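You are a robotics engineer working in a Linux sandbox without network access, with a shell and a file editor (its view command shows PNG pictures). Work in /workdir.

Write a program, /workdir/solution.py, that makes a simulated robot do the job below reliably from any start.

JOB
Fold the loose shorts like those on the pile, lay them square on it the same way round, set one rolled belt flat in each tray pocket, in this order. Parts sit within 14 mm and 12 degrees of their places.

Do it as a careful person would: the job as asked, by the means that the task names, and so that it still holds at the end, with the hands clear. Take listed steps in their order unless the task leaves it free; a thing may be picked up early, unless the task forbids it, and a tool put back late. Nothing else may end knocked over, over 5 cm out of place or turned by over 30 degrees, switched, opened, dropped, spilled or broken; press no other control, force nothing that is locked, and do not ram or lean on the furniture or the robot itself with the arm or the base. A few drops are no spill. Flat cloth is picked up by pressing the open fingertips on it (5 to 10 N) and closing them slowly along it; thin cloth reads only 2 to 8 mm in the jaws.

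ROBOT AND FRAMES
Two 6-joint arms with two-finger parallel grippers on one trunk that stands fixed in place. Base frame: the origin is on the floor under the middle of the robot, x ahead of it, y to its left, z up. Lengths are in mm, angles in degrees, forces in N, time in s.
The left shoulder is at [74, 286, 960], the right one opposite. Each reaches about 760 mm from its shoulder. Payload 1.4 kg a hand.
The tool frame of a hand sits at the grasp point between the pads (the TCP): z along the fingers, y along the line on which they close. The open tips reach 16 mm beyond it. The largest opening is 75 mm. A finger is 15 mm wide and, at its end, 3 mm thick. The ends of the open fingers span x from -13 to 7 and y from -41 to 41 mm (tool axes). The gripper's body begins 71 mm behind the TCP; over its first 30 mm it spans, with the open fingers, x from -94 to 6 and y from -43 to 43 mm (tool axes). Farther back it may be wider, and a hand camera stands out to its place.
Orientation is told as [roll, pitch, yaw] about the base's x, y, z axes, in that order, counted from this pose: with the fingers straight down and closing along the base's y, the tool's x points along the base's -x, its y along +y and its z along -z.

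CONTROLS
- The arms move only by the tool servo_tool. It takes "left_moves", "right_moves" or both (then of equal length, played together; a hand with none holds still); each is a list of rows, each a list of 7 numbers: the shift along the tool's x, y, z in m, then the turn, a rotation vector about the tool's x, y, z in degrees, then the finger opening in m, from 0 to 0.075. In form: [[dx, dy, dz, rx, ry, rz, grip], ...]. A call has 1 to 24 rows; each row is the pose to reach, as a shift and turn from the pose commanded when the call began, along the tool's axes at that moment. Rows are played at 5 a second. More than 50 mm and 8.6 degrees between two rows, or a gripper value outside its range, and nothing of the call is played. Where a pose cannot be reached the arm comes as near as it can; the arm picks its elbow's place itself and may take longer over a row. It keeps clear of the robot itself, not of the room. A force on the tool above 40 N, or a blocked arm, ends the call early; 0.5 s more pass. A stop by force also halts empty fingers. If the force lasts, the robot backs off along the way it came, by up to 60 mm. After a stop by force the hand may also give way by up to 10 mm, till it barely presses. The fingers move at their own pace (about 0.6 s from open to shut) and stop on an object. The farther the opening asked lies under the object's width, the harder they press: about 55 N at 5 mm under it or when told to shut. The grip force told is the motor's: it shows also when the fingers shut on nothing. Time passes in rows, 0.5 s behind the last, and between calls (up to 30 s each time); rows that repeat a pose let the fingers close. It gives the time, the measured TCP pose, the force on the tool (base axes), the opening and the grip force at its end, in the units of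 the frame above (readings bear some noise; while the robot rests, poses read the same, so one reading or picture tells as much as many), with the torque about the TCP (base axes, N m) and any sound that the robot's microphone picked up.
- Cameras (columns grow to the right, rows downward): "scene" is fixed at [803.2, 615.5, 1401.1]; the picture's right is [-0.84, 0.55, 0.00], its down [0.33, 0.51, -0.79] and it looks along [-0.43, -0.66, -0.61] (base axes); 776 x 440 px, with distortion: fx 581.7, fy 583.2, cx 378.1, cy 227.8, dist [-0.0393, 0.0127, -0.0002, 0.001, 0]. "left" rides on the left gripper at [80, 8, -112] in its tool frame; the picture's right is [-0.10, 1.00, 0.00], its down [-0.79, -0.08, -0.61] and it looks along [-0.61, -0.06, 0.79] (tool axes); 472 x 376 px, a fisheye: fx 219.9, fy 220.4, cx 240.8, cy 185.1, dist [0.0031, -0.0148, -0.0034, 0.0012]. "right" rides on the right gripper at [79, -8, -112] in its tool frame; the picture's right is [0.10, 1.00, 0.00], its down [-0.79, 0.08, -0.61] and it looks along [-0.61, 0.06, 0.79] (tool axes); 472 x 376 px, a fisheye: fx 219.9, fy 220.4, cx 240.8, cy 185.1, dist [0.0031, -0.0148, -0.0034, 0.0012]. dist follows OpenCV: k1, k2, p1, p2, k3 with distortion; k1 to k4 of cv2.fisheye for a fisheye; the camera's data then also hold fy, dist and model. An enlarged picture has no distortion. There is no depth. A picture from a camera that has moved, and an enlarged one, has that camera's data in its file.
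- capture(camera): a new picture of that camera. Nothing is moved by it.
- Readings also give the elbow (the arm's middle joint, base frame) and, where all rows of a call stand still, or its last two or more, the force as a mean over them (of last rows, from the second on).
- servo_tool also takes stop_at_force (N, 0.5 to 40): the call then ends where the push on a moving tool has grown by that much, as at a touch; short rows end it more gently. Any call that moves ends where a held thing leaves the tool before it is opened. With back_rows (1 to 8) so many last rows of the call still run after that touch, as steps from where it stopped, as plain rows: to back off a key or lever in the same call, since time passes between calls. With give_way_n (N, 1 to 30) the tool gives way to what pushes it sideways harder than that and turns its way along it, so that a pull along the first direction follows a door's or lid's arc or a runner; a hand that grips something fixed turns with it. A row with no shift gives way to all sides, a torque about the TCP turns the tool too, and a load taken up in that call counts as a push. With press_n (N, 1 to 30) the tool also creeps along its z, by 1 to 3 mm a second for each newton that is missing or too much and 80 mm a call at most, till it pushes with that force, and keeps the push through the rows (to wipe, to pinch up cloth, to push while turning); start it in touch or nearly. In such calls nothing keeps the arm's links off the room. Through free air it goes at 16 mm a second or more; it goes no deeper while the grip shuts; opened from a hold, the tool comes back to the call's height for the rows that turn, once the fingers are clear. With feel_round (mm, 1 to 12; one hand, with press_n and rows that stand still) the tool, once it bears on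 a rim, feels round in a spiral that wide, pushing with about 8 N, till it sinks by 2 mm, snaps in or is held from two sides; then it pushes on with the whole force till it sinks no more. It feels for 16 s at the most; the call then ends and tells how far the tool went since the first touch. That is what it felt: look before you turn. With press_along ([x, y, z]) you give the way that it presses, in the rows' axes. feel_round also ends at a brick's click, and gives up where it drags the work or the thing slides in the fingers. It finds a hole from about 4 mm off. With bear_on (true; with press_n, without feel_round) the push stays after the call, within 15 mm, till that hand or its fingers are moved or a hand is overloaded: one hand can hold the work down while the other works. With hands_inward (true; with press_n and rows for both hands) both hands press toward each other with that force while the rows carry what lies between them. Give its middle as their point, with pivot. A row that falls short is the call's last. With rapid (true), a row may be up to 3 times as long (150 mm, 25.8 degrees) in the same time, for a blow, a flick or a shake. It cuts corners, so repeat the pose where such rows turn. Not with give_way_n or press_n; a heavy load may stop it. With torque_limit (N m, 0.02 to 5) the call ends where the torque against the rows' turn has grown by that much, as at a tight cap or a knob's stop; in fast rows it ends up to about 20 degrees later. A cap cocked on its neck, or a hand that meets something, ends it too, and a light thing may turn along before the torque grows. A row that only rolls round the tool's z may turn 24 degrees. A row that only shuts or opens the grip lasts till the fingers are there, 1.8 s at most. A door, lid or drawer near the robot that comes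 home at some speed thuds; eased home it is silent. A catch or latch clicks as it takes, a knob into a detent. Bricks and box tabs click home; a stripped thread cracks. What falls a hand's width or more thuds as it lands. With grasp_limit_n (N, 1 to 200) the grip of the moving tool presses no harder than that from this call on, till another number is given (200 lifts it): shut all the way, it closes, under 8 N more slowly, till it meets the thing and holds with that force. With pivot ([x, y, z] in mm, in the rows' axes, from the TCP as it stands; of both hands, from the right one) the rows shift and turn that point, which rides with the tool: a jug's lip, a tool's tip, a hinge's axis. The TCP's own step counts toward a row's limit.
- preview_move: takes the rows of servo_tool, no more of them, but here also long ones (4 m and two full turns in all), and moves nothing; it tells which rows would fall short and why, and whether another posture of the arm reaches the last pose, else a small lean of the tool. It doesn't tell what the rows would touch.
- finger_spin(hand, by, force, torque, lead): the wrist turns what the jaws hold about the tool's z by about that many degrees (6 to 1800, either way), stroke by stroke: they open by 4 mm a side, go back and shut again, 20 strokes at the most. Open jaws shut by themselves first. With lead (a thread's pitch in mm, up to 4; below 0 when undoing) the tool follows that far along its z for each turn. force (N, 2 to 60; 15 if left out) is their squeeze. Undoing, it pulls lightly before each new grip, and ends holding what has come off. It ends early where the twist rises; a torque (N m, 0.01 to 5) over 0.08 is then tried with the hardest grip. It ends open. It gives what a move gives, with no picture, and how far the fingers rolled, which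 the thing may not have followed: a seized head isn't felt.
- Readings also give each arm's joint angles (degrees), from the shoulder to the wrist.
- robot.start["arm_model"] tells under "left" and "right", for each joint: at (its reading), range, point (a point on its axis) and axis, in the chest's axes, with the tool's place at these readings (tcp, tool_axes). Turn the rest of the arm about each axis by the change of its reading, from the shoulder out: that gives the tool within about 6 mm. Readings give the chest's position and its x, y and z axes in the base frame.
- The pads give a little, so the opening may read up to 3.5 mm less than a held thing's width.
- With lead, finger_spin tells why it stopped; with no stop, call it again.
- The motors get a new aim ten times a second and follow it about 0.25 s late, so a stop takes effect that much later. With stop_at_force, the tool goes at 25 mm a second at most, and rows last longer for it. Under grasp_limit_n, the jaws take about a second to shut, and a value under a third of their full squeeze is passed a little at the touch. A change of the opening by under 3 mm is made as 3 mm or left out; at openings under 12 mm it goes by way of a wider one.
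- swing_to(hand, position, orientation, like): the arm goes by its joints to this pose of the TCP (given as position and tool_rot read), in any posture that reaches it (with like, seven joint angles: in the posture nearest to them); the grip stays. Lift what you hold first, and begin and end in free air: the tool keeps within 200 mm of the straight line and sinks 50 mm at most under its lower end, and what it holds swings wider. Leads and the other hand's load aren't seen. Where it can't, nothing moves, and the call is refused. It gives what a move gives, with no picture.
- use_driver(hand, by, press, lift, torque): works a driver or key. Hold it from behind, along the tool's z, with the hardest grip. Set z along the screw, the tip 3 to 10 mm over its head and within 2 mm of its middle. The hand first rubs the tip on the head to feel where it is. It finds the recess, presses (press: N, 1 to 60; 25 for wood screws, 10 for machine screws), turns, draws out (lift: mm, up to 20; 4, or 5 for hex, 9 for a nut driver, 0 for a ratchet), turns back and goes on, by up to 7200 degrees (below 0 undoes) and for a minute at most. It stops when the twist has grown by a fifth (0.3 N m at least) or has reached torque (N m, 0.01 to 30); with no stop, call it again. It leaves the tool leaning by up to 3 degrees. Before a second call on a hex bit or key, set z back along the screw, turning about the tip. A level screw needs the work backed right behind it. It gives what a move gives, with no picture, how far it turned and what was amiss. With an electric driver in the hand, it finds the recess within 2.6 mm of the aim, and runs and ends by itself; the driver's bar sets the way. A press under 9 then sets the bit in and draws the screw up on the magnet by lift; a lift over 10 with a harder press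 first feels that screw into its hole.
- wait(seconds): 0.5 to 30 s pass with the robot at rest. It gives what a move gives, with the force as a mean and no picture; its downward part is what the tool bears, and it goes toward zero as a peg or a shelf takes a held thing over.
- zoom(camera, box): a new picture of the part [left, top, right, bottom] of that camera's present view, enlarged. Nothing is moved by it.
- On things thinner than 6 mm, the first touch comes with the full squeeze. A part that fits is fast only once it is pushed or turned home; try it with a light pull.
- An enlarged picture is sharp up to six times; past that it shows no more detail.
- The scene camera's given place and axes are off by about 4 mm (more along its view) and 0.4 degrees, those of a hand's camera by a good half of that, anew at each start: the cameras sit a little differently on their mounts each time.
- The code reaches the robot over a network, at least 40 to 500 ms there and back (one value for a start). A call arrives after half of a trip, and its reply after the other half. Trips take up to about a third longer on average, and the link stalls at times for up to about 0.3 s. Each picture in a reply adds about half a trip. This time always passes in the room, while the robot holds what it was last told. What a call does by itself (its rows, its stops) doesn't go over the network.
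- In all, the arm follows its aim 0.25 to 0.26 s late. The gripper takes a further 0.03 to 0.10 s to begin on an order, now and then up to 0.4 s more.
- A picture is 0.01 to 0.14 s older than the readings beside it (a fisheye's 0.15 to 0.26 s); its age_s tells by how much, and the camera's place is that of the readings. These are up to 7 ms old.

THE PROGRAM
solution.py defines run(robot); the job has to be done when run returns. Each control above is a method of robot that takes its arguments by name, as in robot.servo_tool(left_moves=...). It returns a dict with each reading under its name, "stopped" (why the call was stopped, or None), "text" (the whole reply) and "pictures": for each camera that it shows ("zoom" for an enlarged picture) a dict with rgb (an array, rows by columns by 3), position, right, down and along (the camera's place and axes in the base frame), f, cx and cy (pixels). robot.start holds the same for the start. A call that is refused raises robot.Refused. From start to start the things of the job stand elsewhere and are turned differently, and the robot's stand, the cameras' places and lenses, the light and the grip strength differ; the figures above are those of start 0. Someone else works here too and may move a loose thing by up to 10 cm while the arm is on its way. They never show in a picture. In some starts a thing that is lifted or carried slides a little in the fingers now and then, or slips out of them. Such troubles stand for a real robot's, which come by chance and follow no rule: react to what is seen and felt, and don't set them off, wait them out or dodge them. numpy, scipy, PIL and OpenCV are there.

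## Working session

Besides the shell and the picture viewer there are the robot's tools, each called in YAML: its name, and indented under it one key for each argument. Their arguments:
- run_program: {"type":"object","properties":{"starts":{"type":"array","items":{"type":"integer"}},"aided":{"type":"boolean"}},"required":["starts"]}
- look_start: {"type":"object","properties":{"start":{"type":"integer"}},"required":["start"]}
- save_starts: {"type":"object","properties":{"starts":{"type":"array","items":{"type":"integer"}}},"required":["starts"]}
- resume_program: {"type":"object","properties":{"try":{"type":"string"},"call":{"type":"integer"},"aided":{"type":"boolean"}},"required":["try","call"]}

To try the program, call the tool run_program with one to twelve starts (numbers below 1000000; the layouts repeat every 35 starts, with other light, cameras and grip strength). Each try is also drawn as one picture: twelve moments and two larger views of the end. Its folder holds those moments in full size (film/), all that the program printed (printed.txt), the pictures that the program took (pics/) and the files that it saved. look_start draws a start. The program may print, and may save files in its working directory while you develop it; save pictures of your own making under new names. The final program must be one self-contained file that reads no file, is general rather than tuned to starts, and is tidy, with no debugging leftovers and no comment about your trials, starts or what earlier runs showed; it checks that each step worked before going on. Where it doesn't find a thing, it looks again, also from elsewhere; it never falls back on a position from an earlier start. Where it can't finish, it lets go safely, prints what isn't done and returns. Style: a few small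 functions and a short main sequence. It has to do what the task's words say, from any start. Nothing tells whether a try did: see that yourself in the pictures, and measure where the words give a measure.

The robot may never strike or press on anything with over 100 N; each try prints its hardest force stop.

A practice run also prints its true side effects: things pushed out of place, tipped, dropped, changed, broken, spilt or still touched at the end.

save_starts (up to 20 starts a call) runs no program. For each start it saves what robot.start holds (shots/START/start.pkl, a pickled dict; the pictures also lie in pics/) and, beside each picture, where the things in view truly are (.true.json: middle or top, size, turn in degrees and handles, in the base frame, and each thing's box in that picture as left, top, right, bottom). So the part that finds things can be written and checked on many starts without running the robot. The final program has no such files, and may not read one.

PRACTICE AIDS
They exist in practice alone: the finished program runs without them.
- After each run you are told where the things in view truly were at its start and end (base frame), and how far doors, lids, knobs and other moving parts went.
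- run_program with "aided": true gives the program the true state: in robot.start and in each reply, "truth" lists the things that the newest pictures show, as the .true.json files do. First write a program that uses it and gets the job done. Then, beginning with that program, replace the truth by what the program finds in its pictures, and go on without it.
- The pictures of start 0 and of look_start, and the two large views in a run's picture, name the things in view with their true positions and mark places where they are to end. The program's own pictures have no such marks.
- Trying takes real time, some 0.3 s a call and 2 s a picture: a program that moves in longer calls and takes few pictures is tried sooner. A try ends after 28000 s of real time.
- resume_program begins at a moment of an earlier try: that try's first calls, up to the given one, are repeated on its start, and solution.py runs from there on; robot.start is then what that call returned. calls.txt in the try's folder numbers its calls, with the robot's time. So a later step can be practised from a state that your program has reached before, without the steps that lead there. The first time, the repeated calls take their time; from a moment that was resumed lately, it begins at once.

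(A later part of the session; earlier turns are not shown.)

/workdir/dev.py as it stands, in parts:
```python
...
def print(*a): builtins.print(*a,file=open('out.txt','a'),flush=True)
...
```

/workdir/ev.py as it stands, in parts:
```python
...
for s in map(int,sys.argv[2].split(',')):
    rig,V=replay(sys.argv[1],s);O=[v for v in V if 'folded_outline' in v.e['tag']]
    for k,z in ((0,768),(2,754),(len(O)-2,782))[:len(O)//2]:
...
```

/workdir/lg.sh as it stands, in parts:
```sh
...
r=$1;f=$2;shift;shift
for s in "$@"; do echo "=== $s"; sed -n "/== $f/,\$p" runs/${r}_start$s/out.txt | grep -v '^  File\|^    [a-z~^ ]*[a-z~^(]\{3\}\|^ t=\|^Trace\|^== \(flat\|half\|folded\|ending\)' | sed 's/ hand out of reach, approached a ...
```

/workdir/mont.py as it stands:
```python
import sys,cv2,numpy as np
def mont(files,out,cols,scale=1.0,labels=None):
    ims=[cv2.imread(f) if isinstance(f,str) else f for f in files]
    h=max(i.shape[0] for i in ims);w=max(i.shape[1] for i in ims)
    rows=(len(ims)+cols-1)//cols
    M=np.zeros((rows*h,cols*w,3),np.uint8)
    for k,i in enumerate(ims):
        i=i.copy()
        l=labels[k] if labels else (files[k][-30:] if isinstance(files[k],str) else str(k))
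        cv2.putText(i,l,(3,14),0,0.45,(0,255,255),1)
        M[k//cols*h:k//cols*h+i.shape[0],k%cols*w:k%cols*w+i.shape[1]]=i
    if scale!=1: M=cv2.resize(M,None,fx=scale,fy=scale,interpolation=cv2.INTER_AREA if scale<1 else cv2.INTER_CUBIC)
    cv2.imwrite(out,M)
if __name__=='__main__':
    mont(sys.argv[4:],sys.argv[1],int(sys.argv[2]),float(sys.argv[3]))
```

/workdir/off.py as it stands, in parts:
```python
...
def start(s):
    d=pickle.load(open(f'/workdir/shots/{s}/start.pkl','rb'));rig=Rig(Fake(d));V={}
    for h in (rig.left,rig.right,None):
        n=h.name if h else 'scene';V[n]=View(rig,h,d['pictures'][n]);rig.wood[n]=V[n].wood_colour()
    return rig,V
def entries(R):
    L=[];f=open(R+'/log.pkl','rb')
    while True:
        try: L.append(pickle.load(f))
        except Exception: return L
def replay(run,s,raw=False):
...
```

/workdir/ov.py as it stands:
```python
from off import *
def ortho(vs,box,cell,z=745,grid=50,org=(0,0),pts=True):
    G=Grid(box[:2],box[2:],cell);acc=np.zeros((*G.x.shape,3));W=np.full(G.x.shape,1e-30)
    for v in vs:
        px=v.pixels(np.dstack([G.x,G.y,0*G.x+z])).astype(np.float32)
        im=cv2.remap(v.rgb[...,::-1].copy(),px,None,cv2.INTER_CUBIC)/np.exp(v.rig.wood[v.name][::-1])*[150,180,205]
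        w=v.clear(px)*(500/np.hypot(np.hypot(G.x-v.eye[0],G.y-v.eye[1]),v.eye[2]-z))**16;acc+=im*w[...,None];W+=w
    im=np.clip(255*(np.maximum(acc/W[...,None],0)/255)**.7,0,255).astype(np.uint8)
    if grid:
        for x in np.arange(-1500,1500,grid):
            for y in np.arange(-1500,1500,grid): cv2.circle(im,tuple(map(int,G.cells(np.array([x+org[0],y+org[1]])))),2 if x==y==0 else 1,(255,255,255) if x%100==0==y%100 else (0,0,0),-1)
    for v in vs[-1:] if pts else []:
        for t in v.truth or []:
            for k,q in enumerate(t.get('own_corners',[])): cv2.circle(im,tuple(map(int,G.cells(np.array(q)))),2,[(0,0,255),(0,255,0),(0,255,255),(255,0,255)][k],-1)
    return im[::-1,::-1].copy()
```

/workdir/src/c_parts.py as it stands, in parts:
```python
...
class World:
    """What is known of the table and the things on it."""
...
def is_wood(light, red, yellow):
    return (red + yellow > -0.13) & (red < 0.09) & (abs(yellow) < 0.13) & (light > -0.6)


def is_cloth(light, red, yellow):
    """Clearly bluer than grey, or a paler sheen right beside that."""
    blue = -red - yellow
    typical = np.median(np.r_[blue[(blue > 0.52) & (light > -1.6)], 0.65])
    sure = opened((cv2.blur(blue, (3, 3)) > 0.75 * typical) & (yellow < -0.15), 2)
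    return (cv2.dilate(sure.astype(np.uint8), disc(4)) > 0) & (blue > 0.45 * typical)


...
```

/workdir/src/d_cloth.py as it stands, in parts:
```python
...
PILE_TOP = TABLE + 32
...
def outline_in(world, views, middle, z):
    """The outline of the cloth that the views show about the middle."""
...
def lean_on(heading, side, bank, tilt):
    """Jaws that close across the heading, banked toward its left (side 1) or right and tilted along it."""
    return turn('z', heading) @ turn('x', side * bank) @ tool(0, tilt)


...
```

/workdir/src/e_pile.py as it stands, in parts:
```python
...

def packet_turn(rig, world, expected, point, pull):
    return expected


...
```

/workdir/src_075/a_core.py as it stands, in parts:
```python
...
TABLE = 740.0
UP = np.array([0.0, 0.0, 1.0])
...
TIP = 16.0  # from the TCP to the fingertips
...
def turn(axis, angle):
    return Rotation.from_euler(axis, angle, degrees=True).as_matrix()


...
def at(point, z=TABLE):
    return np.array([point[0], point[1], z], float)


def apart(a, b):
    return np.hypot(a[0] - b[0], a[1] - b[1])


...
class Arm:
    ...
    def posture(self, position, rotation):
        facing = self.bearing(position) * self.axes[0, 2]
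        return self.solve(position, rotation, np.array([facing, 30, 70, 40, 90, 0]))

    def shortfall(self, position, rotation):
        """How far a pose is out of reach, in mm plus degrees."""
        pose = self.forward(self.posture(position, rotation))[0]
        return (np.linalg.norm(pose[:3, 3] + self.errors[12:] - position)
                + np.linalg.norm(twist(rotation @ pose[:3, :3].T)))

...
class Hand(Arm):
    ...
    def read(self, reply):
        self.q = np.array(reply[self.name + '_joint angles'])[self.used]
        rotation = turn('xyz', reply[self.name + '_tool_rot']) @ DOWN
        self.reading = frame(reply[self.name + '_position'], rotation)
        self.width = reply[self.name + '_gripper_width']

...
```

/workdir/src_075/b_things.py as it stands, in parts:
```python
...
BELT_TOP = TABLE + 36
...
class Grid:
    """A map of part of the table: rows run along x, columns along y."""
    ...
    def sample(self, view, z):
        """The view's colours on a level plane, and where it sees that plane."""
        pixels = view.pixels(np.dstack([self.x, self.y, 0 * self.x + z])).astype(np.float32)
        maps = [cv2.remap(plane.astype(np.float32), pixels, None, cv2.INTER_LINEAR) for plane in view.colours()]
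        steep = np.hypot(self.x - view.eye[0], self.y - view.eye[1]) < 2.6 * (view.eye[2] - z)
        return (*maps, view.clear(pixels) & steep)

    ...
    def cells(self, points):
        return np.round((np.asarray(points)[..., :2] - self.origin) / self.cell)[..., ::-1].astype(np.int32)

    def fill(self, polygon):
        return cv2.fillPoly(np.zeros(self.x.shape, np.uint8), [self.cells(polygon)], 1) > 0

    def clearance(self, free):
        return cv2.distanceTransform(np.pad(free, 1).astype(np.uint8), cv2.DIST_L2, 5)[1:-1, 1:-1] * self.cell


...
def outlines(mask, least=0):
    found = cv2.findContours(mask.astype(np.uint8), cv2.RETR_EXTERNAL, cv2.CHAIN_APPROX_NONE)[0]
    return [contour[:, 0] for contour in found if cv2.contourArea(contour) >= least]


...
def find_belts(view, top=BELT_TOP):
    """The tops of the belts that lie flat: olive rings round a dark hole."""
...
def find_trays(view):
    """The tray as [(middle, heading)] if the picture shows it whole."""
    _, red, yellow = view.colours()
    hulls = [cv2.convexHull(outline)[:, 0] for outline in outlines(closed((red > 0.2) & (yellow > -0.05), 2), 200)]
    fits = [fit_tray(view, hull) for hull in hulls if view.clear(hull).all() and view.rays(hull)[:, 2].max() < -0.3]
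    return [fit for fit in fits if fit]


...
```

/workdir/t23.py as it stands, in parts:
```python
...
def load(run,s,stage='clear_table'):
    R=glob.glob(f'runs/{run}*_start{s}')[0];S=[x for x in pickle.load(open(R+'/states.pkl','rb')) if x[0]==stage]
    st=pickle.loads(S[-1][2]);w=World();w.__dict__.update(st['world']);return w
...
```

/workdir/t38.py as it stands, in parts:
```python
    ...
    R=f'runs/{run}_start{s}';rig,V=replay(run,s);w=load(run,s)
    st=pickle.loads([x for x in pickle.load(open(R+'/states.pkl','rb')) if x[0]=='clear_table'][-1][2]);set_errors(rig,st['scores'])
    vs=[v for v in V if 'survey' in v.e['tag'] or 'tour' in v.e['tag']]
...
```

View /workdir/v/b.png

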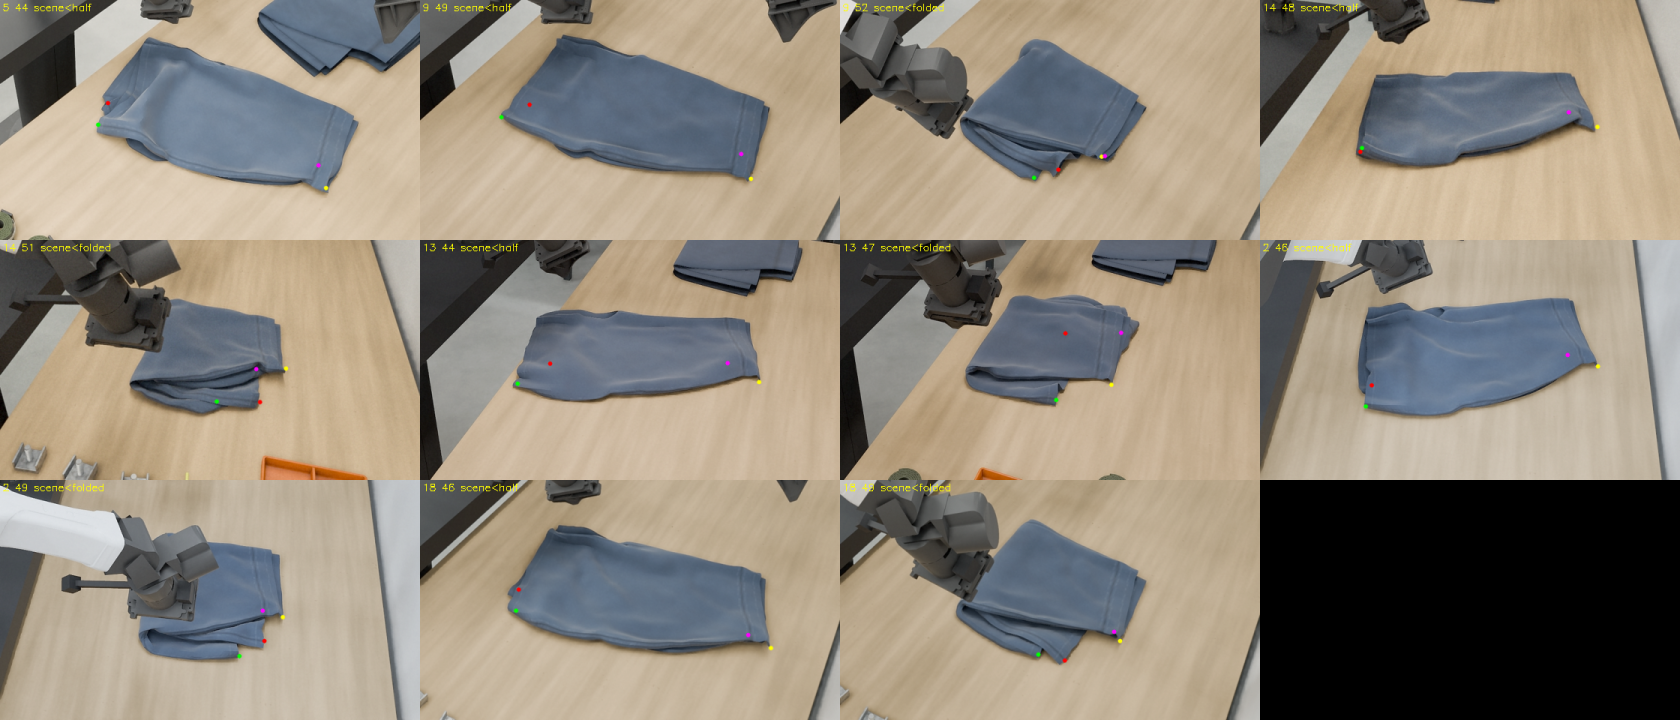

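View /workdir/v/a.png

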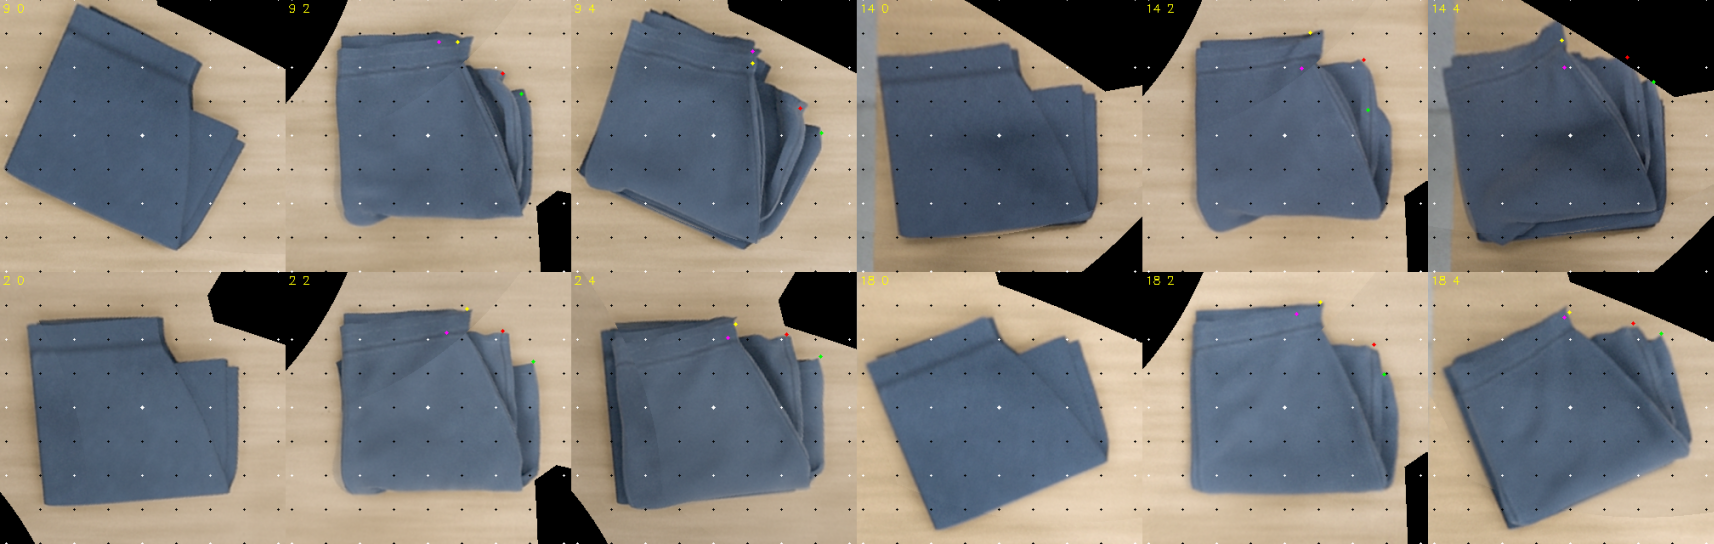

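```bash
cd /workdir; cat > t41.py <<'E'
from ov import *
ims=[];lab=[]
for s in (9,14,2,18):
    rig,V=replay('077',s)
    W=[v for v in V if v.name=='right' and 'packet_turn' in v.e['tag']]
    for v in W[-5:]:
        g=v.e['pose']['left'][0]
        ims.append(ortho([v],(130,800,g[1]-480,g[1]+250),2.2,760,0,pts=True));lab.append(f'{s} {v.eye.astype(int)}')
mont(ims,'v/a.png',5,1,lab)
E
python3 t41.py
```

```text
(no output)
```

View /workdir/v/a.png

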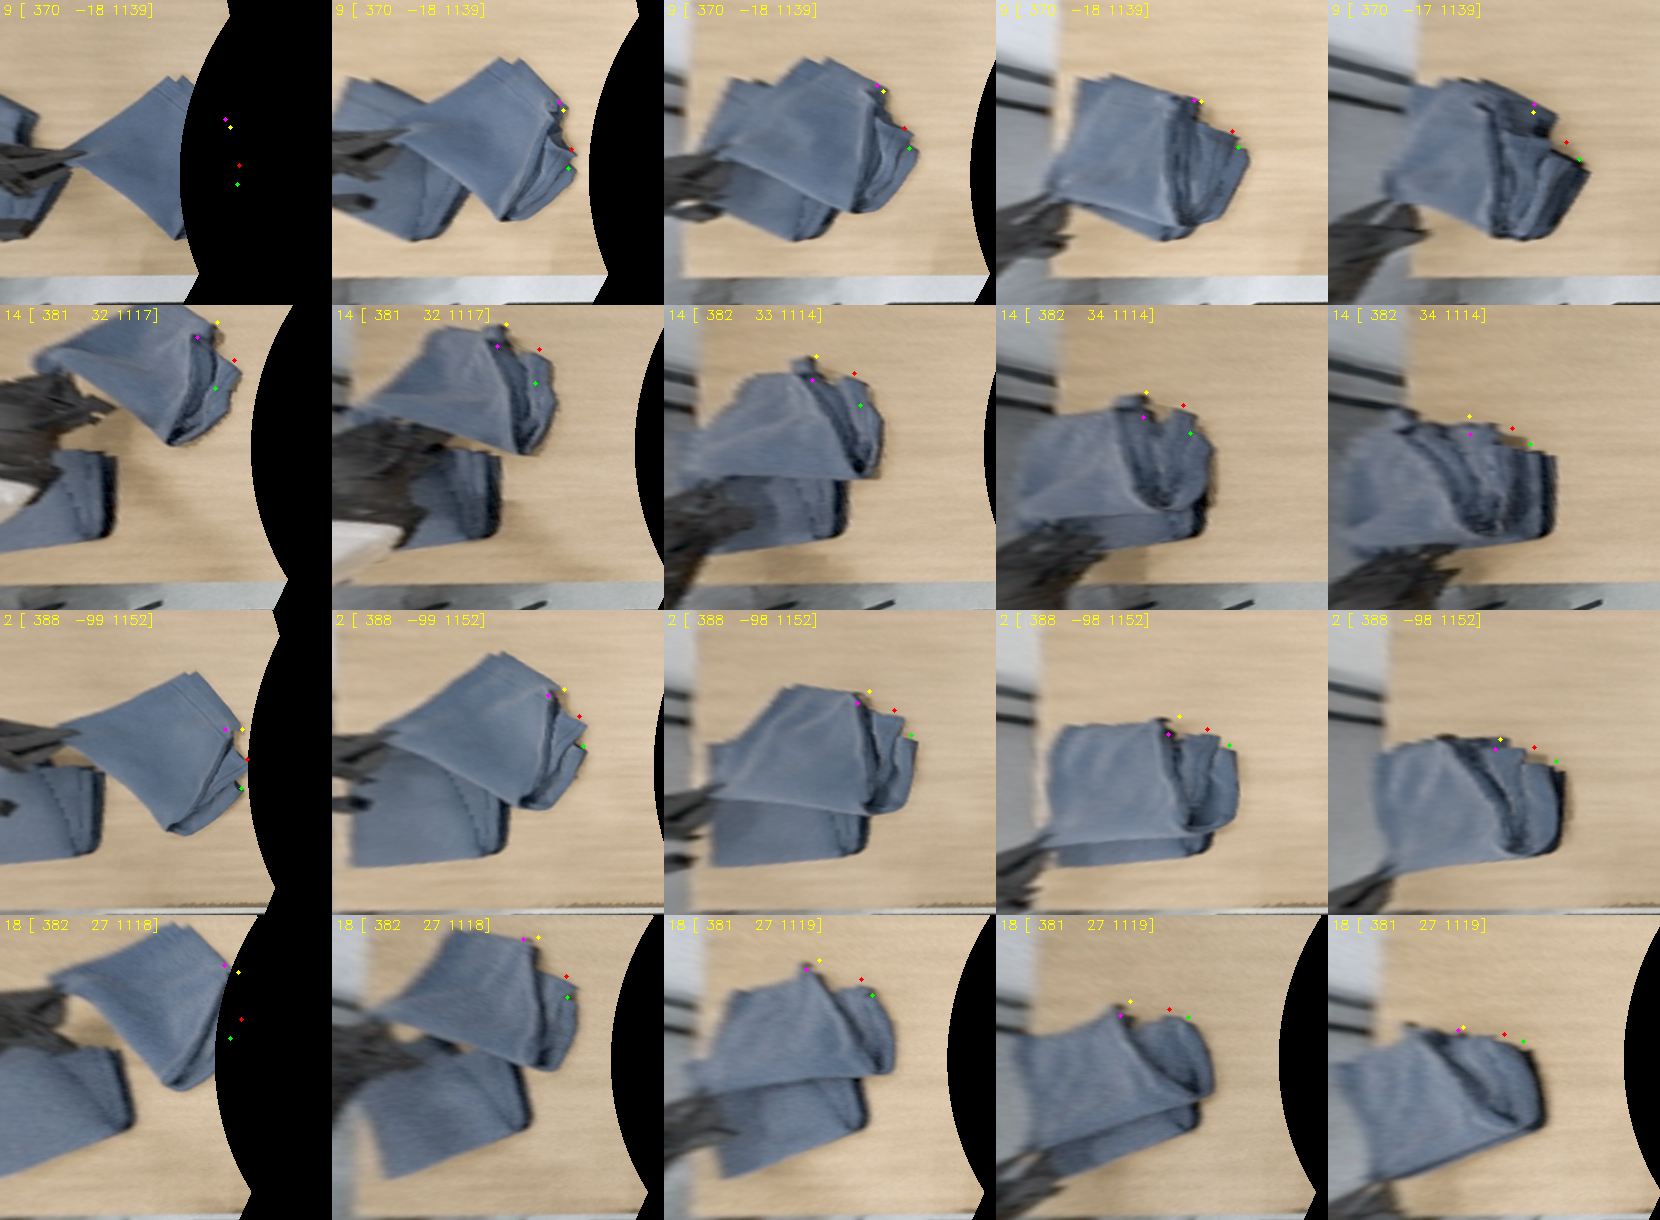

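```bash
cd /workdir; cat > t42.py <<'E'
from ov import *
import re,time
def silhouette(grid, view, outline, floor, thickness):
    casts = [view.eye[:2] + (outline - view.eye[:2]) * np.reshape((view.eye[2] - TABLE) / (view.eye[2] - z), (-1, 1))
             for z in (floor, floor + thickness / 2, floor + thickness)]
    return np.any([grid.fill(cast) for cast in casts], axis=0)
def fit(view,pile,shape,held,expected,shift,spread):
    grid=Grid((held[0]-250,held[0]+450),(held[1]-480,held[1]+300),3.0)
    *colours,seen=grid.sample(view,TABLE)
    ev=np.pad(seen*(1.0*is_cloth(*colours)-is_wood(*colours)),12).astype(np.float32)
    base=silhouette(grid,view,pile,TABLE+4,26)
    off=grid.clearance(~grid.fill(pile))
    best=[]
    sx,sy=np.meshgrid(np.arange(-36,37,3),np.arange(-36,37,3),indexing='ij')
    prior=((sx-shift[0])**2+(sy-shift[1])**2)/spread**2*20
    for a in expected+np.arange(-25,26.):
        o=held[:2]+shape@turn('z',a)[:2,:2].T
        c,r=np.clip(grid.cells(o),0,np.array(off.shape[::-1])-1).T
        floor=np.maximum(np.interp(off[r,c],[0,70],[PILE_TOP,TABLE]),held[2]-8-SL*np.linalg.norm(shape,axis=1))
        m=base|silhouette(grid,view,o,floor+4,18)
        sc=cv2.matchTemplate(ev,m.astype(np.float32),cv2.TM_CCORR)-prior-(a-expected)**2*.1
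        k=np.unravel_index(sc.argmax(),sc.shape);best.append((sc[k],a,(sx[k],sy[k]),m))
    _,a,sh,m=max(best,key=lambda b:b[0])
    return a,sh,ev,m
SL=float(sys.argv[1]) if len(sys.argv)>1 else .35
ims=[];lab=[];E=[]
for s in (9,14,2,18):
    rig,V=replay('077',s);R=f'runs/077_start{s}'
    w=World();w.__dict__.update(pickle.loads([x for x in pickle.load(open(R+'/states.pkl','rb')) if x[0]=='stack'][0][2])['world'])
    O=[v for v in V if 'folded_outline' in v.e['tag']]
    pile=outline_in(w,O[:2],w.pile,PILE_TOP-8);pk=outline_in(w,O[2:4],w.packet,TABLE+14)
    T=[tuple(map(float,m)) for m in re.findall(r'turn (\S+) (\S+) rigid (\S+)',open(R+'/out.txt').read())]
    L=[v for v in V if v.name=='left' and 'packet_turn' in v.e['tag']];G=[v.e['pose']['left'][0]+10*v.e['pose']['left'][1][:,2] for v in L]
    W=[v for v in V if v.name=='right' and 'packet_turn' in v.e['tag']][-5:]
    shape=pk[::4]-G[0][:2];sh=(0,0);sp=25
    for v,g,t in zip(W,G[1:],T[1:]):
        t0=time.time();a,sh,ev,m=fit(v,pile[::4],shape,g,t[0],sh,sp);sp=5
        print(s,'exp %.0f true %.1f rigid %.1f'%t,'fit %.1f'%a,'err %.1f'%(a-t[1]),sh,round(time.time()-t0,2));E.append(a-t[1])
        im=np.repeat((ev*80+128).astype(np.uint8)[...,None],3,2)
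        cv2.drawContours(im,[o+[12+sh[1]//3,12+sh[0]//3] for o in outlines(m)],-1,(0,0,255),1);ims.append(im[::-1,::-1].copy());lab.append(str(s))
print(np.mean(E),np.std(E))
mont(ims,'v/a.png',5,1.1,lab)
E
python3 t42.py
```

```text
9 exp -39 true -51.9 rigid -52.9 fit -52.4 err -0.5 (np.int64(-15), np.int64(9)) 0.12
9 exp -52 true -52.6 rigid -54.2 fit -55.0 err -2.4 (np.int64(-12), np.int64(15)) 0.12
9 exp -42 true -36.6 rigid -36.5 fit -39.6 err -3.0 (np.int64(-12), np.int64(6)) 0.12
9 exp -22 true -22.1 rigid -22.1 fit -30.5 err -8.4 (np.int64(-12), np.int64(9)) 0.12
9 exp -26 true -26.1 rigid -23.9 fit -24.2 err 1.9 (np.int64(-15), np.int64(6)) 0.11
14 exp -56 true -42.2 rigid -39.5 fit -38.8 err 3.4 (np.int64(-27), np.int64(30)) 0.12
14 exp -24 true -14.2 rigid -11.7 fit -12.4 err 1.8 (np.int64(-30), np.int64(24)) 0.12
14 exp 3 true 2.2 rigid 3.1 fit 2.8 err 0.6 (np.int64(-18), np.int64(15)) 0.12
14 exp 4 true 3.7 rigid 7.2 fit -11.2 err -14.9 (np.int64(-12), np.int64(15)) 0.11
14 exp 4 true 5.6 rigid 12.3 fit 4.1 err -1.5 (np.int64(-9), np.int64(9)) 0.11
2 exp -47 true -58.6 rigid -60.3 fit -54.3 err 4.3 (np.int64(-27), np.int64(18)) 0.12
2 exp -46 true -40.2 rigid -41.4 fit -35.9 err 4.3 (np.int64(-33), np.int64(12)) 0.12
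2 exp -17 true -16.6 rigid -16.9 fit -17.0 err -0.4 (np.int64(-15), np.int64(9)) 0.11
2 exp -0 true -4.3 rigid -2.4 fit -14.2 err -9.9 (np.int64(-9), np.int64(15)) 0.11
2 exp 4 true 0.9 rigid 1.7 fit 6.5 err 5.6 (np.int64(-12), np.int64(9)) 0.11
18 exp -55 true -50.6 rigid -53.4 fit -55.1 err -4.5 (np.int64(-3), np.int64(9)) 0.13
18 exp -31 true -19.2 rigid -21.8 fit -21.4 err -2.2 (np.int64(-15), np.int64(12)) 0.12
18 exp 8 true 9.2 rigid 8.7 fit 4.8 err -4.4 (np.int64(-6), np.int64(12)) 0.13
18 exp 23 true 18.7 rigid 21.1 fit 14.7 err -4.0 (np.int64(-6), np.int64(15)) 0.11
18 exp 22 true 19.1 rigid 19.9 fit 23.1 err 4.0 (np.int64(-3), np.int64(12)) 0.12
-1.5099999999999987 5.128147813782283
```

View /workdir/v/a.png

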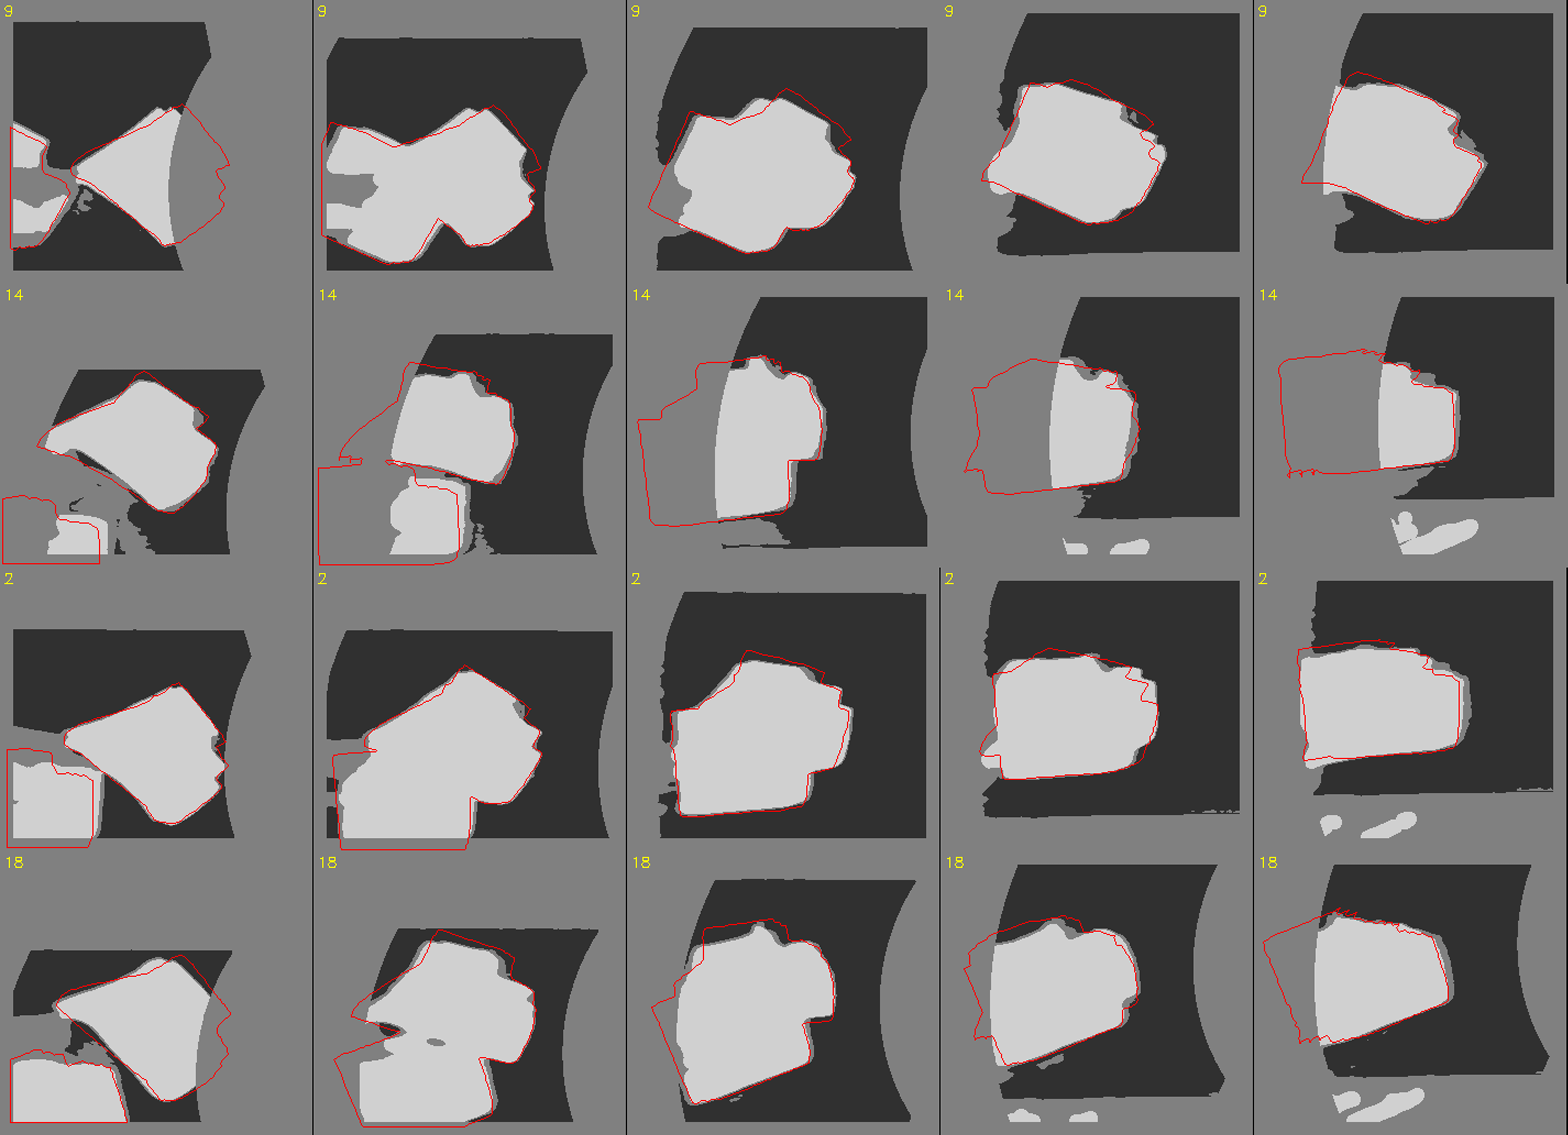

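```bash
cd /workdir; sed -i 's/shape=pk\[::4\]-G\[0\]\[:2\]/shape=(pk[::4]-G[0][:2])*K/; s/^ims=\[\];lab=\[\];E=\[\]/K=float(sys.argv[2]);ims=[];lab=[];E=[]/; s/zip(W,G\[1:\],T\[1:\])/zip(W[:3],G[1:],T[1:])/; s/^print(np.mean(E),np.std(E))/print("R",np.round(E),np.mean(E),np.std(E))/' t42.py; for sl in 0.25 0.4; do for k in 1 0.96 0.92; do echo $sl $k $(python3 t42.py $sl $k | grep '^R'); done; done
```

```text
0.25 1 R [ 0. -1. -2. 4. 4. 1. 4. 4. -2. -4. -2. -5.] 1.5543122344752192e-15 3.3832922821811713
0.25 0.96 R [-0. -2. -2. 6. 5. -1. 4. 3. -2. -2. -2. -3.] 0.1666666666666682 3.3344997959047618
0.25 0.92 R [ 0. -1. -2. 2. 1. -6. 3. 2. -3. -2. -4. -2.] -0.9999999999999986 2.8130647581122874
0.4 1 R [ 2. -2. -3. 0. -1. -0. 3. 3. -0. -4. -2. -4.] -0.8333333333333318 2.530261295246447
0.4 0.96 R [ 4. -2. -2. 0. -2. -0. 1. 1. -2. -6. -4. -3.] -1.333333333333332 2.4904261125803804
0.4 0.92 R [ 2. -2. 0. 0. -3. -1. -2. 1. -0. -4. -3. -2.] -1.1666666666666652 1.8490237664478222
```

```bash
cd /workdir; grep -n -B6 -A3 ' 444\.9' runs/077_start5/calls.txt | cut -c1-220; echo; grep -n -B6 -A3 ' 522\.7' runs/077_start2/calls.txt | cut -c1-220; echo;  grep -n -B6 -A3 ' 486\.6' runs/077_start18/calls.txt | cut -c1-220; ls runs/077_start5; grep -h 'hardest' runs/077_start*/printed.txt
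```

```text
269-269 434.6 s wait
270-270 435.0 s capture
271-271 437.8 s servo_tool
272-272 439.2 s servo_tool
273-273 440.5 s servo_tool
274-274 442.6 s servo_tool
275:275 444.9 s servo_tool
276-276 446.8 s servo_tool
277-277 448.2 s wait
278-278 448.5 s capture

317-317 513.0 s servo_tool
318-318 514.4 s servo_tool
319-319 515.6 s servo_tool
320-320 516.9 s servo_tool
321-321 518.9 s servo_tool
322-322 521.5 s servo_tool
323:323 522.7 s servo_tool
324-324 524.7 s servo_tool
325-325 526.3 s servo_tool
326-326 527.6 s wait

323-323 477.7 s swing_to
324-324 478.8 s servo_tool
325-325 480.1 s servo_tool
326-326 481.2 s servo_tool
327-327 483.1 s servo_tool
328-328 485.6 s servo_tool
329:329 486.6 s servo_tool
330-330 488.5 s servo_tool
331-331 489.8 s servo_tool
332-332 491.0 s wait
calls.txt
film
film.png
log.pkl
out.txt
pics
printed.txt
solution.py
states.pkl
```

```bash
cd /workdir; cat > t43.py <<'E'
from ov import *
ims=[];lab=[]
for run,s in (('077',9),('077',14),('077',2),('077',18)):
    rig,V=replay(run,s)
    W=[v for v in V if v.e['t']>540 and v.name=='right' and find_trays(v)]
    for v in W:
        tr=find_trays(v)[0];f=find_belts(v,BELT_TOP+4)
        rel=[(turn('z',-tr[1])@(b-tr[0]))[:2] for b in f];rel=[np.round(abs(r)-36).tolist() for r in rel if abs(r).max()<80]
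        print(s,v.e['t'],v.e['tag'],v.eye.astype(int),tr[0][:2],rel,[(t['centre'][2],t.get('tilt')) for t in v.truth if 'belt' in t['name'] and apart(t['centre'],tr[0])<90])
        if s==9 and v.e['t']>610: ims.append(ortho([v],(tr[0][0]-110,tr[0][0]+110,tr[0][1]-110,tr[0][1]+110),.7,780,0,pts=False));lab.append(str(v.e['t']))
mont(ims,'v/a.png',4,1,lab)
E
python3 t43.py
```

```text
9 546.4 peek<search [ 421 -290 1111] [ 634.99 -276.35] [] []
9 563.5 peek<search [ 368 -183 1118] [ 532.69 -115.02] [] []
9 565.6 peek<search [ 366 -184 1127] [ 532.09 -114.85] [] []
9 590.4 peek<search [ 361 -185 1124] [ 532.43 -115.78] [[-2.0, -3.0]] [(762.0, 0)]
9 612.9 peek<search [ 365 -187 1125] [ 531.41 -113.61] [[1.0, -0.0], [-1.0, -2.0]] [(762.0, 0), (762.0, 0)]
9 633.0 peek<search [ 362 -184 1126] [ 531.4  -113.75] [[2.0, 0.0], [-1.0, -3.0]] [(762.0, 0), (762.0, 0)]
9 656.1 peek<search [ 364 -183 1125] [ 532.37 -115.46] [[2.0, 0.0], [-2.0, -3.0], [-1.0, 2.0]] [(762.0, 0), (772.0, 25), (762.0, 0)]
9 681.0 peek<search [ 361 -188 1128] [ 531.59 -113.16] [[0.0, 1.0], [1.0, 0.0], [-1.0, -3.0], [-1.0, 3.0]] [(762.0, 0), (772.0, 25), (762.0, 0), (762.0, 0)]
14 626.0 peek<search [ 423 -218 1070] [ 688.31 -149.22] [] []
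14 648.4 peek<search [ 349  -74 1075] [534.82  83.15] [] []
14 651.0 peek<search [ 347  -75 1090] [534.59  83.42] [] []
14 679.4 peek<search [ 349  -72 1084] [535.73  83.05] [[5.0, -0.0]] [(762.0, 0)]
14 708.9 peek<search [ 350  -75 1084] [533.58  85.55] [[5.0, -0.0], [2.0, 3.0]] [(762.0, 0), (762.0, 0)]
14 735.9 peek<search [ 347  -74 1086] [535.44  83.22] [[-1.0, -1.0], [2.0, 3.0], [5.0, -1.0]] [(762.0, 0), (762.0, 0), (762.0, 0)]
14 740.1 peek<search [ 380 -301 1037] [535.55  81.86] [[0.0, 1.0], [0.0, 2.0], [4.0, 1.0]] [(762.0, 0), (762.0, 0), (762.0, 0)]
14 760.2 peek<search [ 349  -76 1087] [533.33  85.1 ] [[1.0, 3.0], [-2.0, 3.0], [-1.0, -1.0], [5.0, 0.0]] [(762.0, 0), (762.0, 0), (762.0, 0), (762.0, 0)]
14 777.0 peek<search [ 409  -54 1038] [646.98 125.42] [[-1.0, -0.0], [-2.0, 2.0], [5.0, -0.0], [1.0, 2.0]] [(762.0, 0), (762.0, 0), (762.0, 0), (762.0, 0)]
2 610.0 peek<search [ 362 -313 1114] [ 580.45 -308.9 ] [] []
2 633.5 peek<search [ 365 -115 1077] [574.73  21.51] [] []
2 636.5 peek<search [ 365 -115 1095] [574.04  20.7 ] [] []
2 640.4 peek<search [ 462 -229 1018] [573.59  20.73] [] []
2 664.2 peek<search [ 368 -118 1089] [573.36  23.53] [[1.0, 2.0]] [(762.0, 0)]
2 695.3 peek<search [ 367 -114 1088] [574.87  20.76] [[1.0, -1.0], [1.0, 3.0]] [(762.0, 0), (762.0, 0)]
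2 720.6 peek<search [ 368 -118 1090] [573.25  23.39] [[2.0, -1.0], [2.0, 3.0], [1.0, 2.0]] [(762.0, 0), (762.0, 0), (762.0, 0)]
2 746.4 peek<search [ 365 -114 1092] [574.26  20.51] [[2.0, -1.0], [-2.0, -1.0], [2.0, 3.0], [1.0, 2.0]] [(762.0, 0), (762.0, 0), (762.0, 0), (762.0, 0)]
2 764.3 peek<search [ 374  -90 1067] [597.56  74.07] [[2.0, -1.0], [2.0, 2.0], [-2.0, -0.0], [2.0, 2.0]] [(762.0, 0), (762.0, 0), (762.0, 0), (762.0, 0)]
18 566.2 peek<search [ 432 -268 1090] [ 677.1  -242.19] [] []
18 584.4 peek<search [ 432 -269 1093] [ 676.86 -236.48] [] []
18 601.9 peek<search [ 431 -266 1092] [ 677.06 -236.82] [] []
18 623.0 peek<search [ 359 -166 1098] [553.19 -68.96] [] []
18 625.6 peek<search [ 360 -164 1110] [553.   -68.55] [] []
18 629.0 peek<search [ 419 -262 1039] [553.5  -70.09] [] []
18 651.4 peek<search [ 363 -160 1106] [553.3  -69.41] [[0.0, -1.0]] [(762.0, 0)]
18 678.1 peek<search [ 362 -163 1108] [552.36 -66.5 ] [[-4.0, 3.0], [0.0, -1.0]] [(762.0, 0), (762.0, 0)]
18 701.8 peek<search [ 358 -162 1111] [552.56 -69.76] [[-1.0, 1.0], [-3.0, 3.0], [1.0, -1.0]] [(762.0, 0), (762.0, 0), (762.0, 0)]
18 705.8 peek<search [ 333 -364 1040] [552.34 -72.11] [[-0.0, 2.0], [-3.0, 2.0], [-1.0, -0.0]] [(762.0, 0), (762.0, 0), (762.0, 0)]
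18 726.0 peek<search [ 359 -165 1109] [551.51 -67.13] [[-2.0, 1.0], [-1.0, 1.0], [1.0, -1.0], [-3.0, 3.0]] [(762.0, 0), (762.0, 0), (762.0, 0), (762.0, 0)]
```

View /workdir/v/a.png

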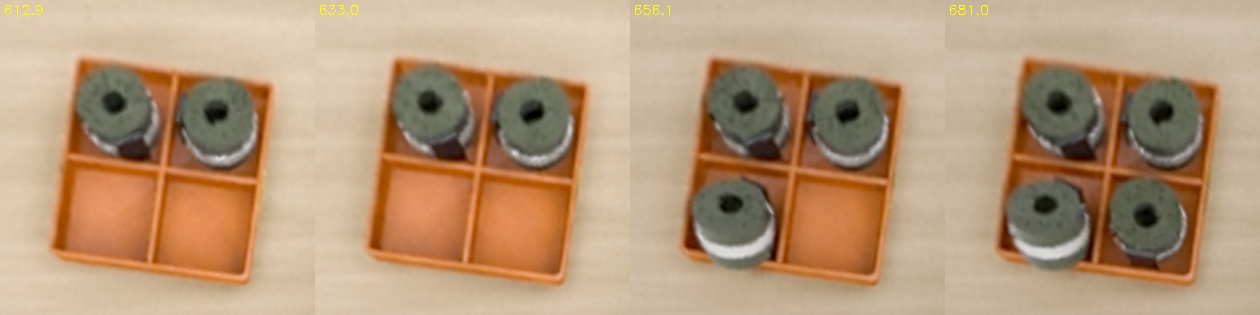

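```bash
cd /workdir; cat > t44.py <<'E'
from off import *
for run,s in [(sys.argv[1],int(s)) for s in sys.argv[2].split(',')]:
    L=entries(glob.glob(f'runs/{run}_start{s}')[0]);last={}
    for e in L:
        for t in e['truth'] or []:
            n=t['name']
            if any(k in n for k in('belt','tray','blue')): continue
            same=[k for k in last if k[0]==n and np.linalg.norm(np.array(last[k][0])-t['centre'])<(25 if 'clip' in n else 8 if 'folded' in n else 200) and ('folded' not in n or abs(last[k][0][2]-t['centre'][2])<6)]
            if same:
                k=same[0]
                if np.linalg.norm(np.array(last[k][0])-t['centre'])>2.5: print(s,n,last[k],'->',t['centre'],t.get('yaw'),t.get('size'),e['t'],e['tag'])
                last[k]=(t['centre'],t.get('yaw'),e['t'],e['tag'])
            else: last[(n,len(last))]=(t['centre'],t.get('yaw'),e['t'],e['tag'])
E
python3 t44.py 077 5,9,14,13,2,18
```

```text
14 leaflet ([689.0, -450.0, 873.0], -90.0, 246.8, 'peek<search') -> [694.0, -466.0, 873.0] -91.0 [420.0, 193.0, 265.0] 274.1 peek<search
2 leaflet ([639.0, -650.0, 873.0], -90.0, 199.4, 'peek<search') -> [655.0, -649.0, 873.0] -94.0 [420.0, 193.0, 265.0] 252.4 peek<search
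```

```bash
cd /workdir; cat coll.py | head -60; cat > t45.py <<'E'
from off import *
rig,_=start(0)
for hand,pts,yaw in ((rig.left,[(456,164),(474,294),(457,366),(440,150),(490,380)],0),(rig.right,[(511,-95),(528,37),(510,118),(490,-110),(540,130)],12)):
    for bank in (57,62,66,70):
        for yw in (yaw,yaw+10,yaw-10):
            R=lean_on(12-yw,-hand.side,bank,0)
            out=[]
            for p in pts:
                down=-np.sign(R[2,1])*R[:,1];inw=-at(down,0)/np.hypot(*down[:2])
                o=[at(p)+i*inw+h*UP-TIP*R[:,2]-24*down for i,h in((-22,90),(-22,0),(30,0))]
                out.append(max(int(hand.shortfall(x,R)) for x in o))
            print(hand.name,bank,yw,out,hand.posture(o[1],R).astype(int))
E
python3 t45.py
```

```text
from t32 import *
RAD=np.load('v/radii.npy');_t=np.linspace(0,1,15)[:,None]
def gap(P):
    c=[chain(h,h.posture(*P[h])) for h in P];f=lambda c:c[:,:1]*(1-_t)+c[:,1:]*_t
    return int((np.linalg.norm(f(c[0])[:,None,:,None]-f(c[1])[None,:,None,:],axis=-1).min((2,3))-RAD[:,None]-RAD[None]).min())
left 57 0 [0, 0, 1, 0, 5] [-29  83  34  84  36 -27]
left 57 10 [0, 2, 9, 0, 26] [-26  84  27  84  49 -18]
left 57 -10 [0, 0, 0, 0, 0] [-31  71  58  63  34 -16]
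left 62 0 [0, 0, 3, 0, 7] [-30  83  35  84  32 -29]
left 62 10 [0, 4, 12, 0, 28] [-27  84  27  84  45 -18]
left 62 -10 [0, 0, 0, 0, 0] [-32  75  53  69  29 -20]
left 66 0 [0, 0, 6, 0, 9] [-31  84  36  84  29 -30]
left 66 10 [0, 6, 14, 0, 18] [-30  83  34  84  33 -33]
left 66 -10 [0, 0, 0, 0, 0] [-32  79  47  75  26 -25]
left 70 0 [0, 0, 8, 0, 11] [-32  85  36  84  26 -31]
left 70 10 [0, 8, 16, 0, 20] [-31  84  34  84  30 -33]
left 70 -10 [0, 0, 0, 0, 2] [-33  85  39  84  23 -31]
right 57 12 [0, 0, 1, 0, 10] [27 88 27 24 43 46]
right 57 22 [0, 0, 0, 0, 3] [27 78 49  9 48 55]
right 57 2 [0, 4, 8, 0, 17] [26 89 27 21 41 43]
right 62 12 [0, 0, 0, 0, 8] [26 90 27 20 38 48]
right 62 22 [0, 0, 0, 0, 0] [27 77 54 -1 45 58]
right 62 2 [1, 3, 6, 0, 15] [26 90 27 17 36 46]
right 66 12 [0, 0, 0, 0, 6] [25 91 27 16 34 50]
right 66 22 [0, 0, 0, 0, 0] [26 77 58 -9 42 61]
right 66 2 [2, 3, 5, 0, 14] [25 92 27 12 33 48]
right 70 12 [0, 0, 0, 0, 5] [25 90 32  7 31 53]
right 70 22 [0, 0, 0, 0, 0] [ 26  78  60 -17  40  64]
right 70 2 [5, 2, 4, 1, 13] [24 93 27  7 30 52]
```

```bash
cd /workdir; sed 's/sh,sp);sp=5/(0,0),sp)/' t42.py > t42b.py; for sp in 25 12; do sed -i "s/sh=(0,0);sp=[0-9]*/sh=(0,0);sp=$sp/" t42b.py; python3 t42b.py 0.4 0.93 | grep '^R'; done; python3 t42.py 0.4 0.93 | grep '^R'; cat t40.py; cat t32.py | head -30; cat t39.py | head -40
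```

```text
R [ 4. -2. -2. -1.  4.  1. -1.  0. -2. -6. -1. -3.] -0.9166666666666652 2.718404352229856
R [ 4. -3. -2. -1. -1.  1. -2.  0. -2. -6. -1. -3.] -1.4999999999999984 2.3622023622035435
R [ 4. -0. -2. -1. -3. -1. -1.  0. -0. -6. -3. -2.] -1.4166666666666652 2.3071747995233385
from off import *
rig,V=start(30);h=rig.left
# replanning stability of the tow with a perfect model
P=pickle.load(open('v/piles.pkl','rb'));P[5]=(532,429,-3)
for s,(x,y,U) in P.items():
    u=0;end=at((390,np.clip(y-540,-30,150)));K=end-28*way(u)+132*way(u+90);mid=K+140*way(u)-152*way(u+90);place=at((x,y))
    for inset in range(45,95,5):
        edge=K-inset*way(u+90);goal=place+turn('z',U-u)@(edge+12*way(u)-mid)
        if h.radius(goal)<740: break
    pull=u+heading_of((-88,150-inset));R=flat_grip(h,edge,35)[1];f=heading_of(R[:,2]);point,turned=edge+12*way(u),0;path=[];o=[]
    for rest in (430,280,160,60,0):
        points,H=plan_tow(h,point,pull+turned,goal,pull+U-u)
        left = np.r_[np.cumsum(np.hypot(*np.diff(points, axis=0).T)[::-1])[::-1], 0]
        leg = [i for i in range(1, len(points)) if left[i] >= rest]
        if leg:
            leg = leg[::-int(np.ceil(24 / left[-2]))][::-1];path+=[flat_grip(h,at(points[i],805),f+H[i]-pull) for i in leg];point,turned=at(points[leg[-1]]),H[leg[-1]]-pull;o.append((*point[:2].astype(int).tolist(),int(turned),int(heading_of(path[-1][1][:,2])-f-turned)))
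    print(s,inset,int(f),o,dry(h,path)[:2],round(h.shortfall(*tips_at(edge,R))))
from off import *
import re,collections
rig,V=start(0);H={'left':rig.left,'right':rig.right}
D=sum((pickle.load(open(f'runs/067_start{s}/prev.pkl','rb')) for s in (0,1)),[])
def chain(h,q):
    pose,axes,pts=h.forward(q);p=pose[:3,3];Rm=pose[:3,:3];T=lambda *v:p+Rm@v
    w=pts[4]+axes[4]*((pts[3]-pts[4])@axes[4])
    return np.array([(pts[1],pts[2]),(pts[2],pts[3]),(pts[3],w),(w,pts[4]),(w,pts[5]),(pts[5],T(-44,0,-85)),(T(-30,0,-70),T(0,0,0)),(T(0,0,-112),T(80,0,-112)),(T(-44,-40,-85),T(-44,40,-85)),(pts[2],pts[2]),(pts[3],pts[3])])
N='upper fore link4 motor5 link5 body fing cam rack elbow w1'.split()
if __name__=='__main__':
  S=[]
  for name,A,path,text in D:
    a=H[name];b=H['left' if name=='right' else 'right'];ca=chain(a,a.posture(*A))
    m=re.search(r'(\w+) hand would fall short: row [\d, ]+\(row (\d+): ([^;]*); short by ([\d.]+) mm',text)
    if not m: S.append((0,ca,chain(b,b.posture(*path[-1]))));continue
    if m[1]!=b.name or 'other arm' not in m[3] or int(m[2])<3: continue
    i=int(m[2])-2;sh=float(m[4]);st=np.linalg.norm(path[i][0]-path[i-1][0])
    if sh>st+3: continue
    p,Rm,*_=between((*path[i],0,0),(*path[i-1],0,0),sh/st);S.append((1,ca,chain(b,b.posture(p,Rm))))
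  t=np.linspace(0,1,15)[:,None];f=lambda c:c[:,:1]*(1-t)+c[:,1:]*t
  Dm=np.array([np.linalg.norm(f(s[1])[:,None,:,None]-f(s[2])[None,:,None,:],axis=-1).min((2,3)) for s in S]);hit=np.array([s[0] for s in S])>0
  def res(r):
    g=(Dm-r[:,None]-r[None]).min((1,2));return np.where(hit,g,np.minimum(g,0))
  best=min((least_squares(res,np.random.uniform(30,60,Dm.shape[1]),loss='soft_l1',f_scale=4) for _ in range(40)),key=lambda f:f.cost);e=res(best.x)
  print(dict(zip(N,best.x.round().tolist())),np.percentile(e[hit],[2,10,50,90,98]),(e[~hit]<-5).sum())
  G=(Dm-best.x[:,None]-best.x[None])[hit].reshape(hit.sum(),-1).argmin(1);print(collections.Counter(tuple(N[k] for k in sorted(divmod(int(g),Dm.shape[1]))) for g in G).most_common(12))
  np.save('v/radii.npy',best.x)
from off import *
import coll
P={}
for s in range(35):
    for f in glob.glob(f'shots/{s}/pics/*.true.json'):
        d=json.load(open(f));d=d if isinstance(d,list) else d.get('things',d)
        for t in d:
            if t['name']=='folded work shorts' and t['centre'][2]>760: P[s]=(*t['centre'][:2],t['yaw']+90)
print(len(P),{s:tuple(map(int,P[s])) for s in sorted(P)});pickle.dump(P,open('v/piles.pkl','wb'))
rig,V=start(30)
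for x,y in product((372,400,420),(70,120,170,220)):
    end=at((x,y),0);half=128
    def poses(hand, stations):
        return [(end + [x, (half + out) * hand.side, z], lean_on(hand.side * yaw, -hand.side, bank, tilt)) for x, out, z, bank, yaw, tilt in stations]
    S=[(100, 0, 900, 65, 15, 0), (230, 0, 1020, 75, 30, 0), (290, 0, 1030, 80, 35, 0),(280, 0, 990, 80, 35, 0), (230, 0, 950, 75, 25, 0), (75, 0, 800, 60, 5, 15),(35, 0, 775, 55, 0, 20), (0, 0, 770, 55, 0, 20),(-5, 53, 795, 55, 0, 20), (-5, 73, 850, 55, 0, 20), (-5, 73, 930, 30, 0, 10)]
    print(x,y,*[[int(h.shortfall(*p)) for p in poses(h,S)] for h in rig.hands],min(coll.gap({coll.H[h.name]:poses(h,S)[i] for h in rig.hands}) for i in range(len(S))))
```

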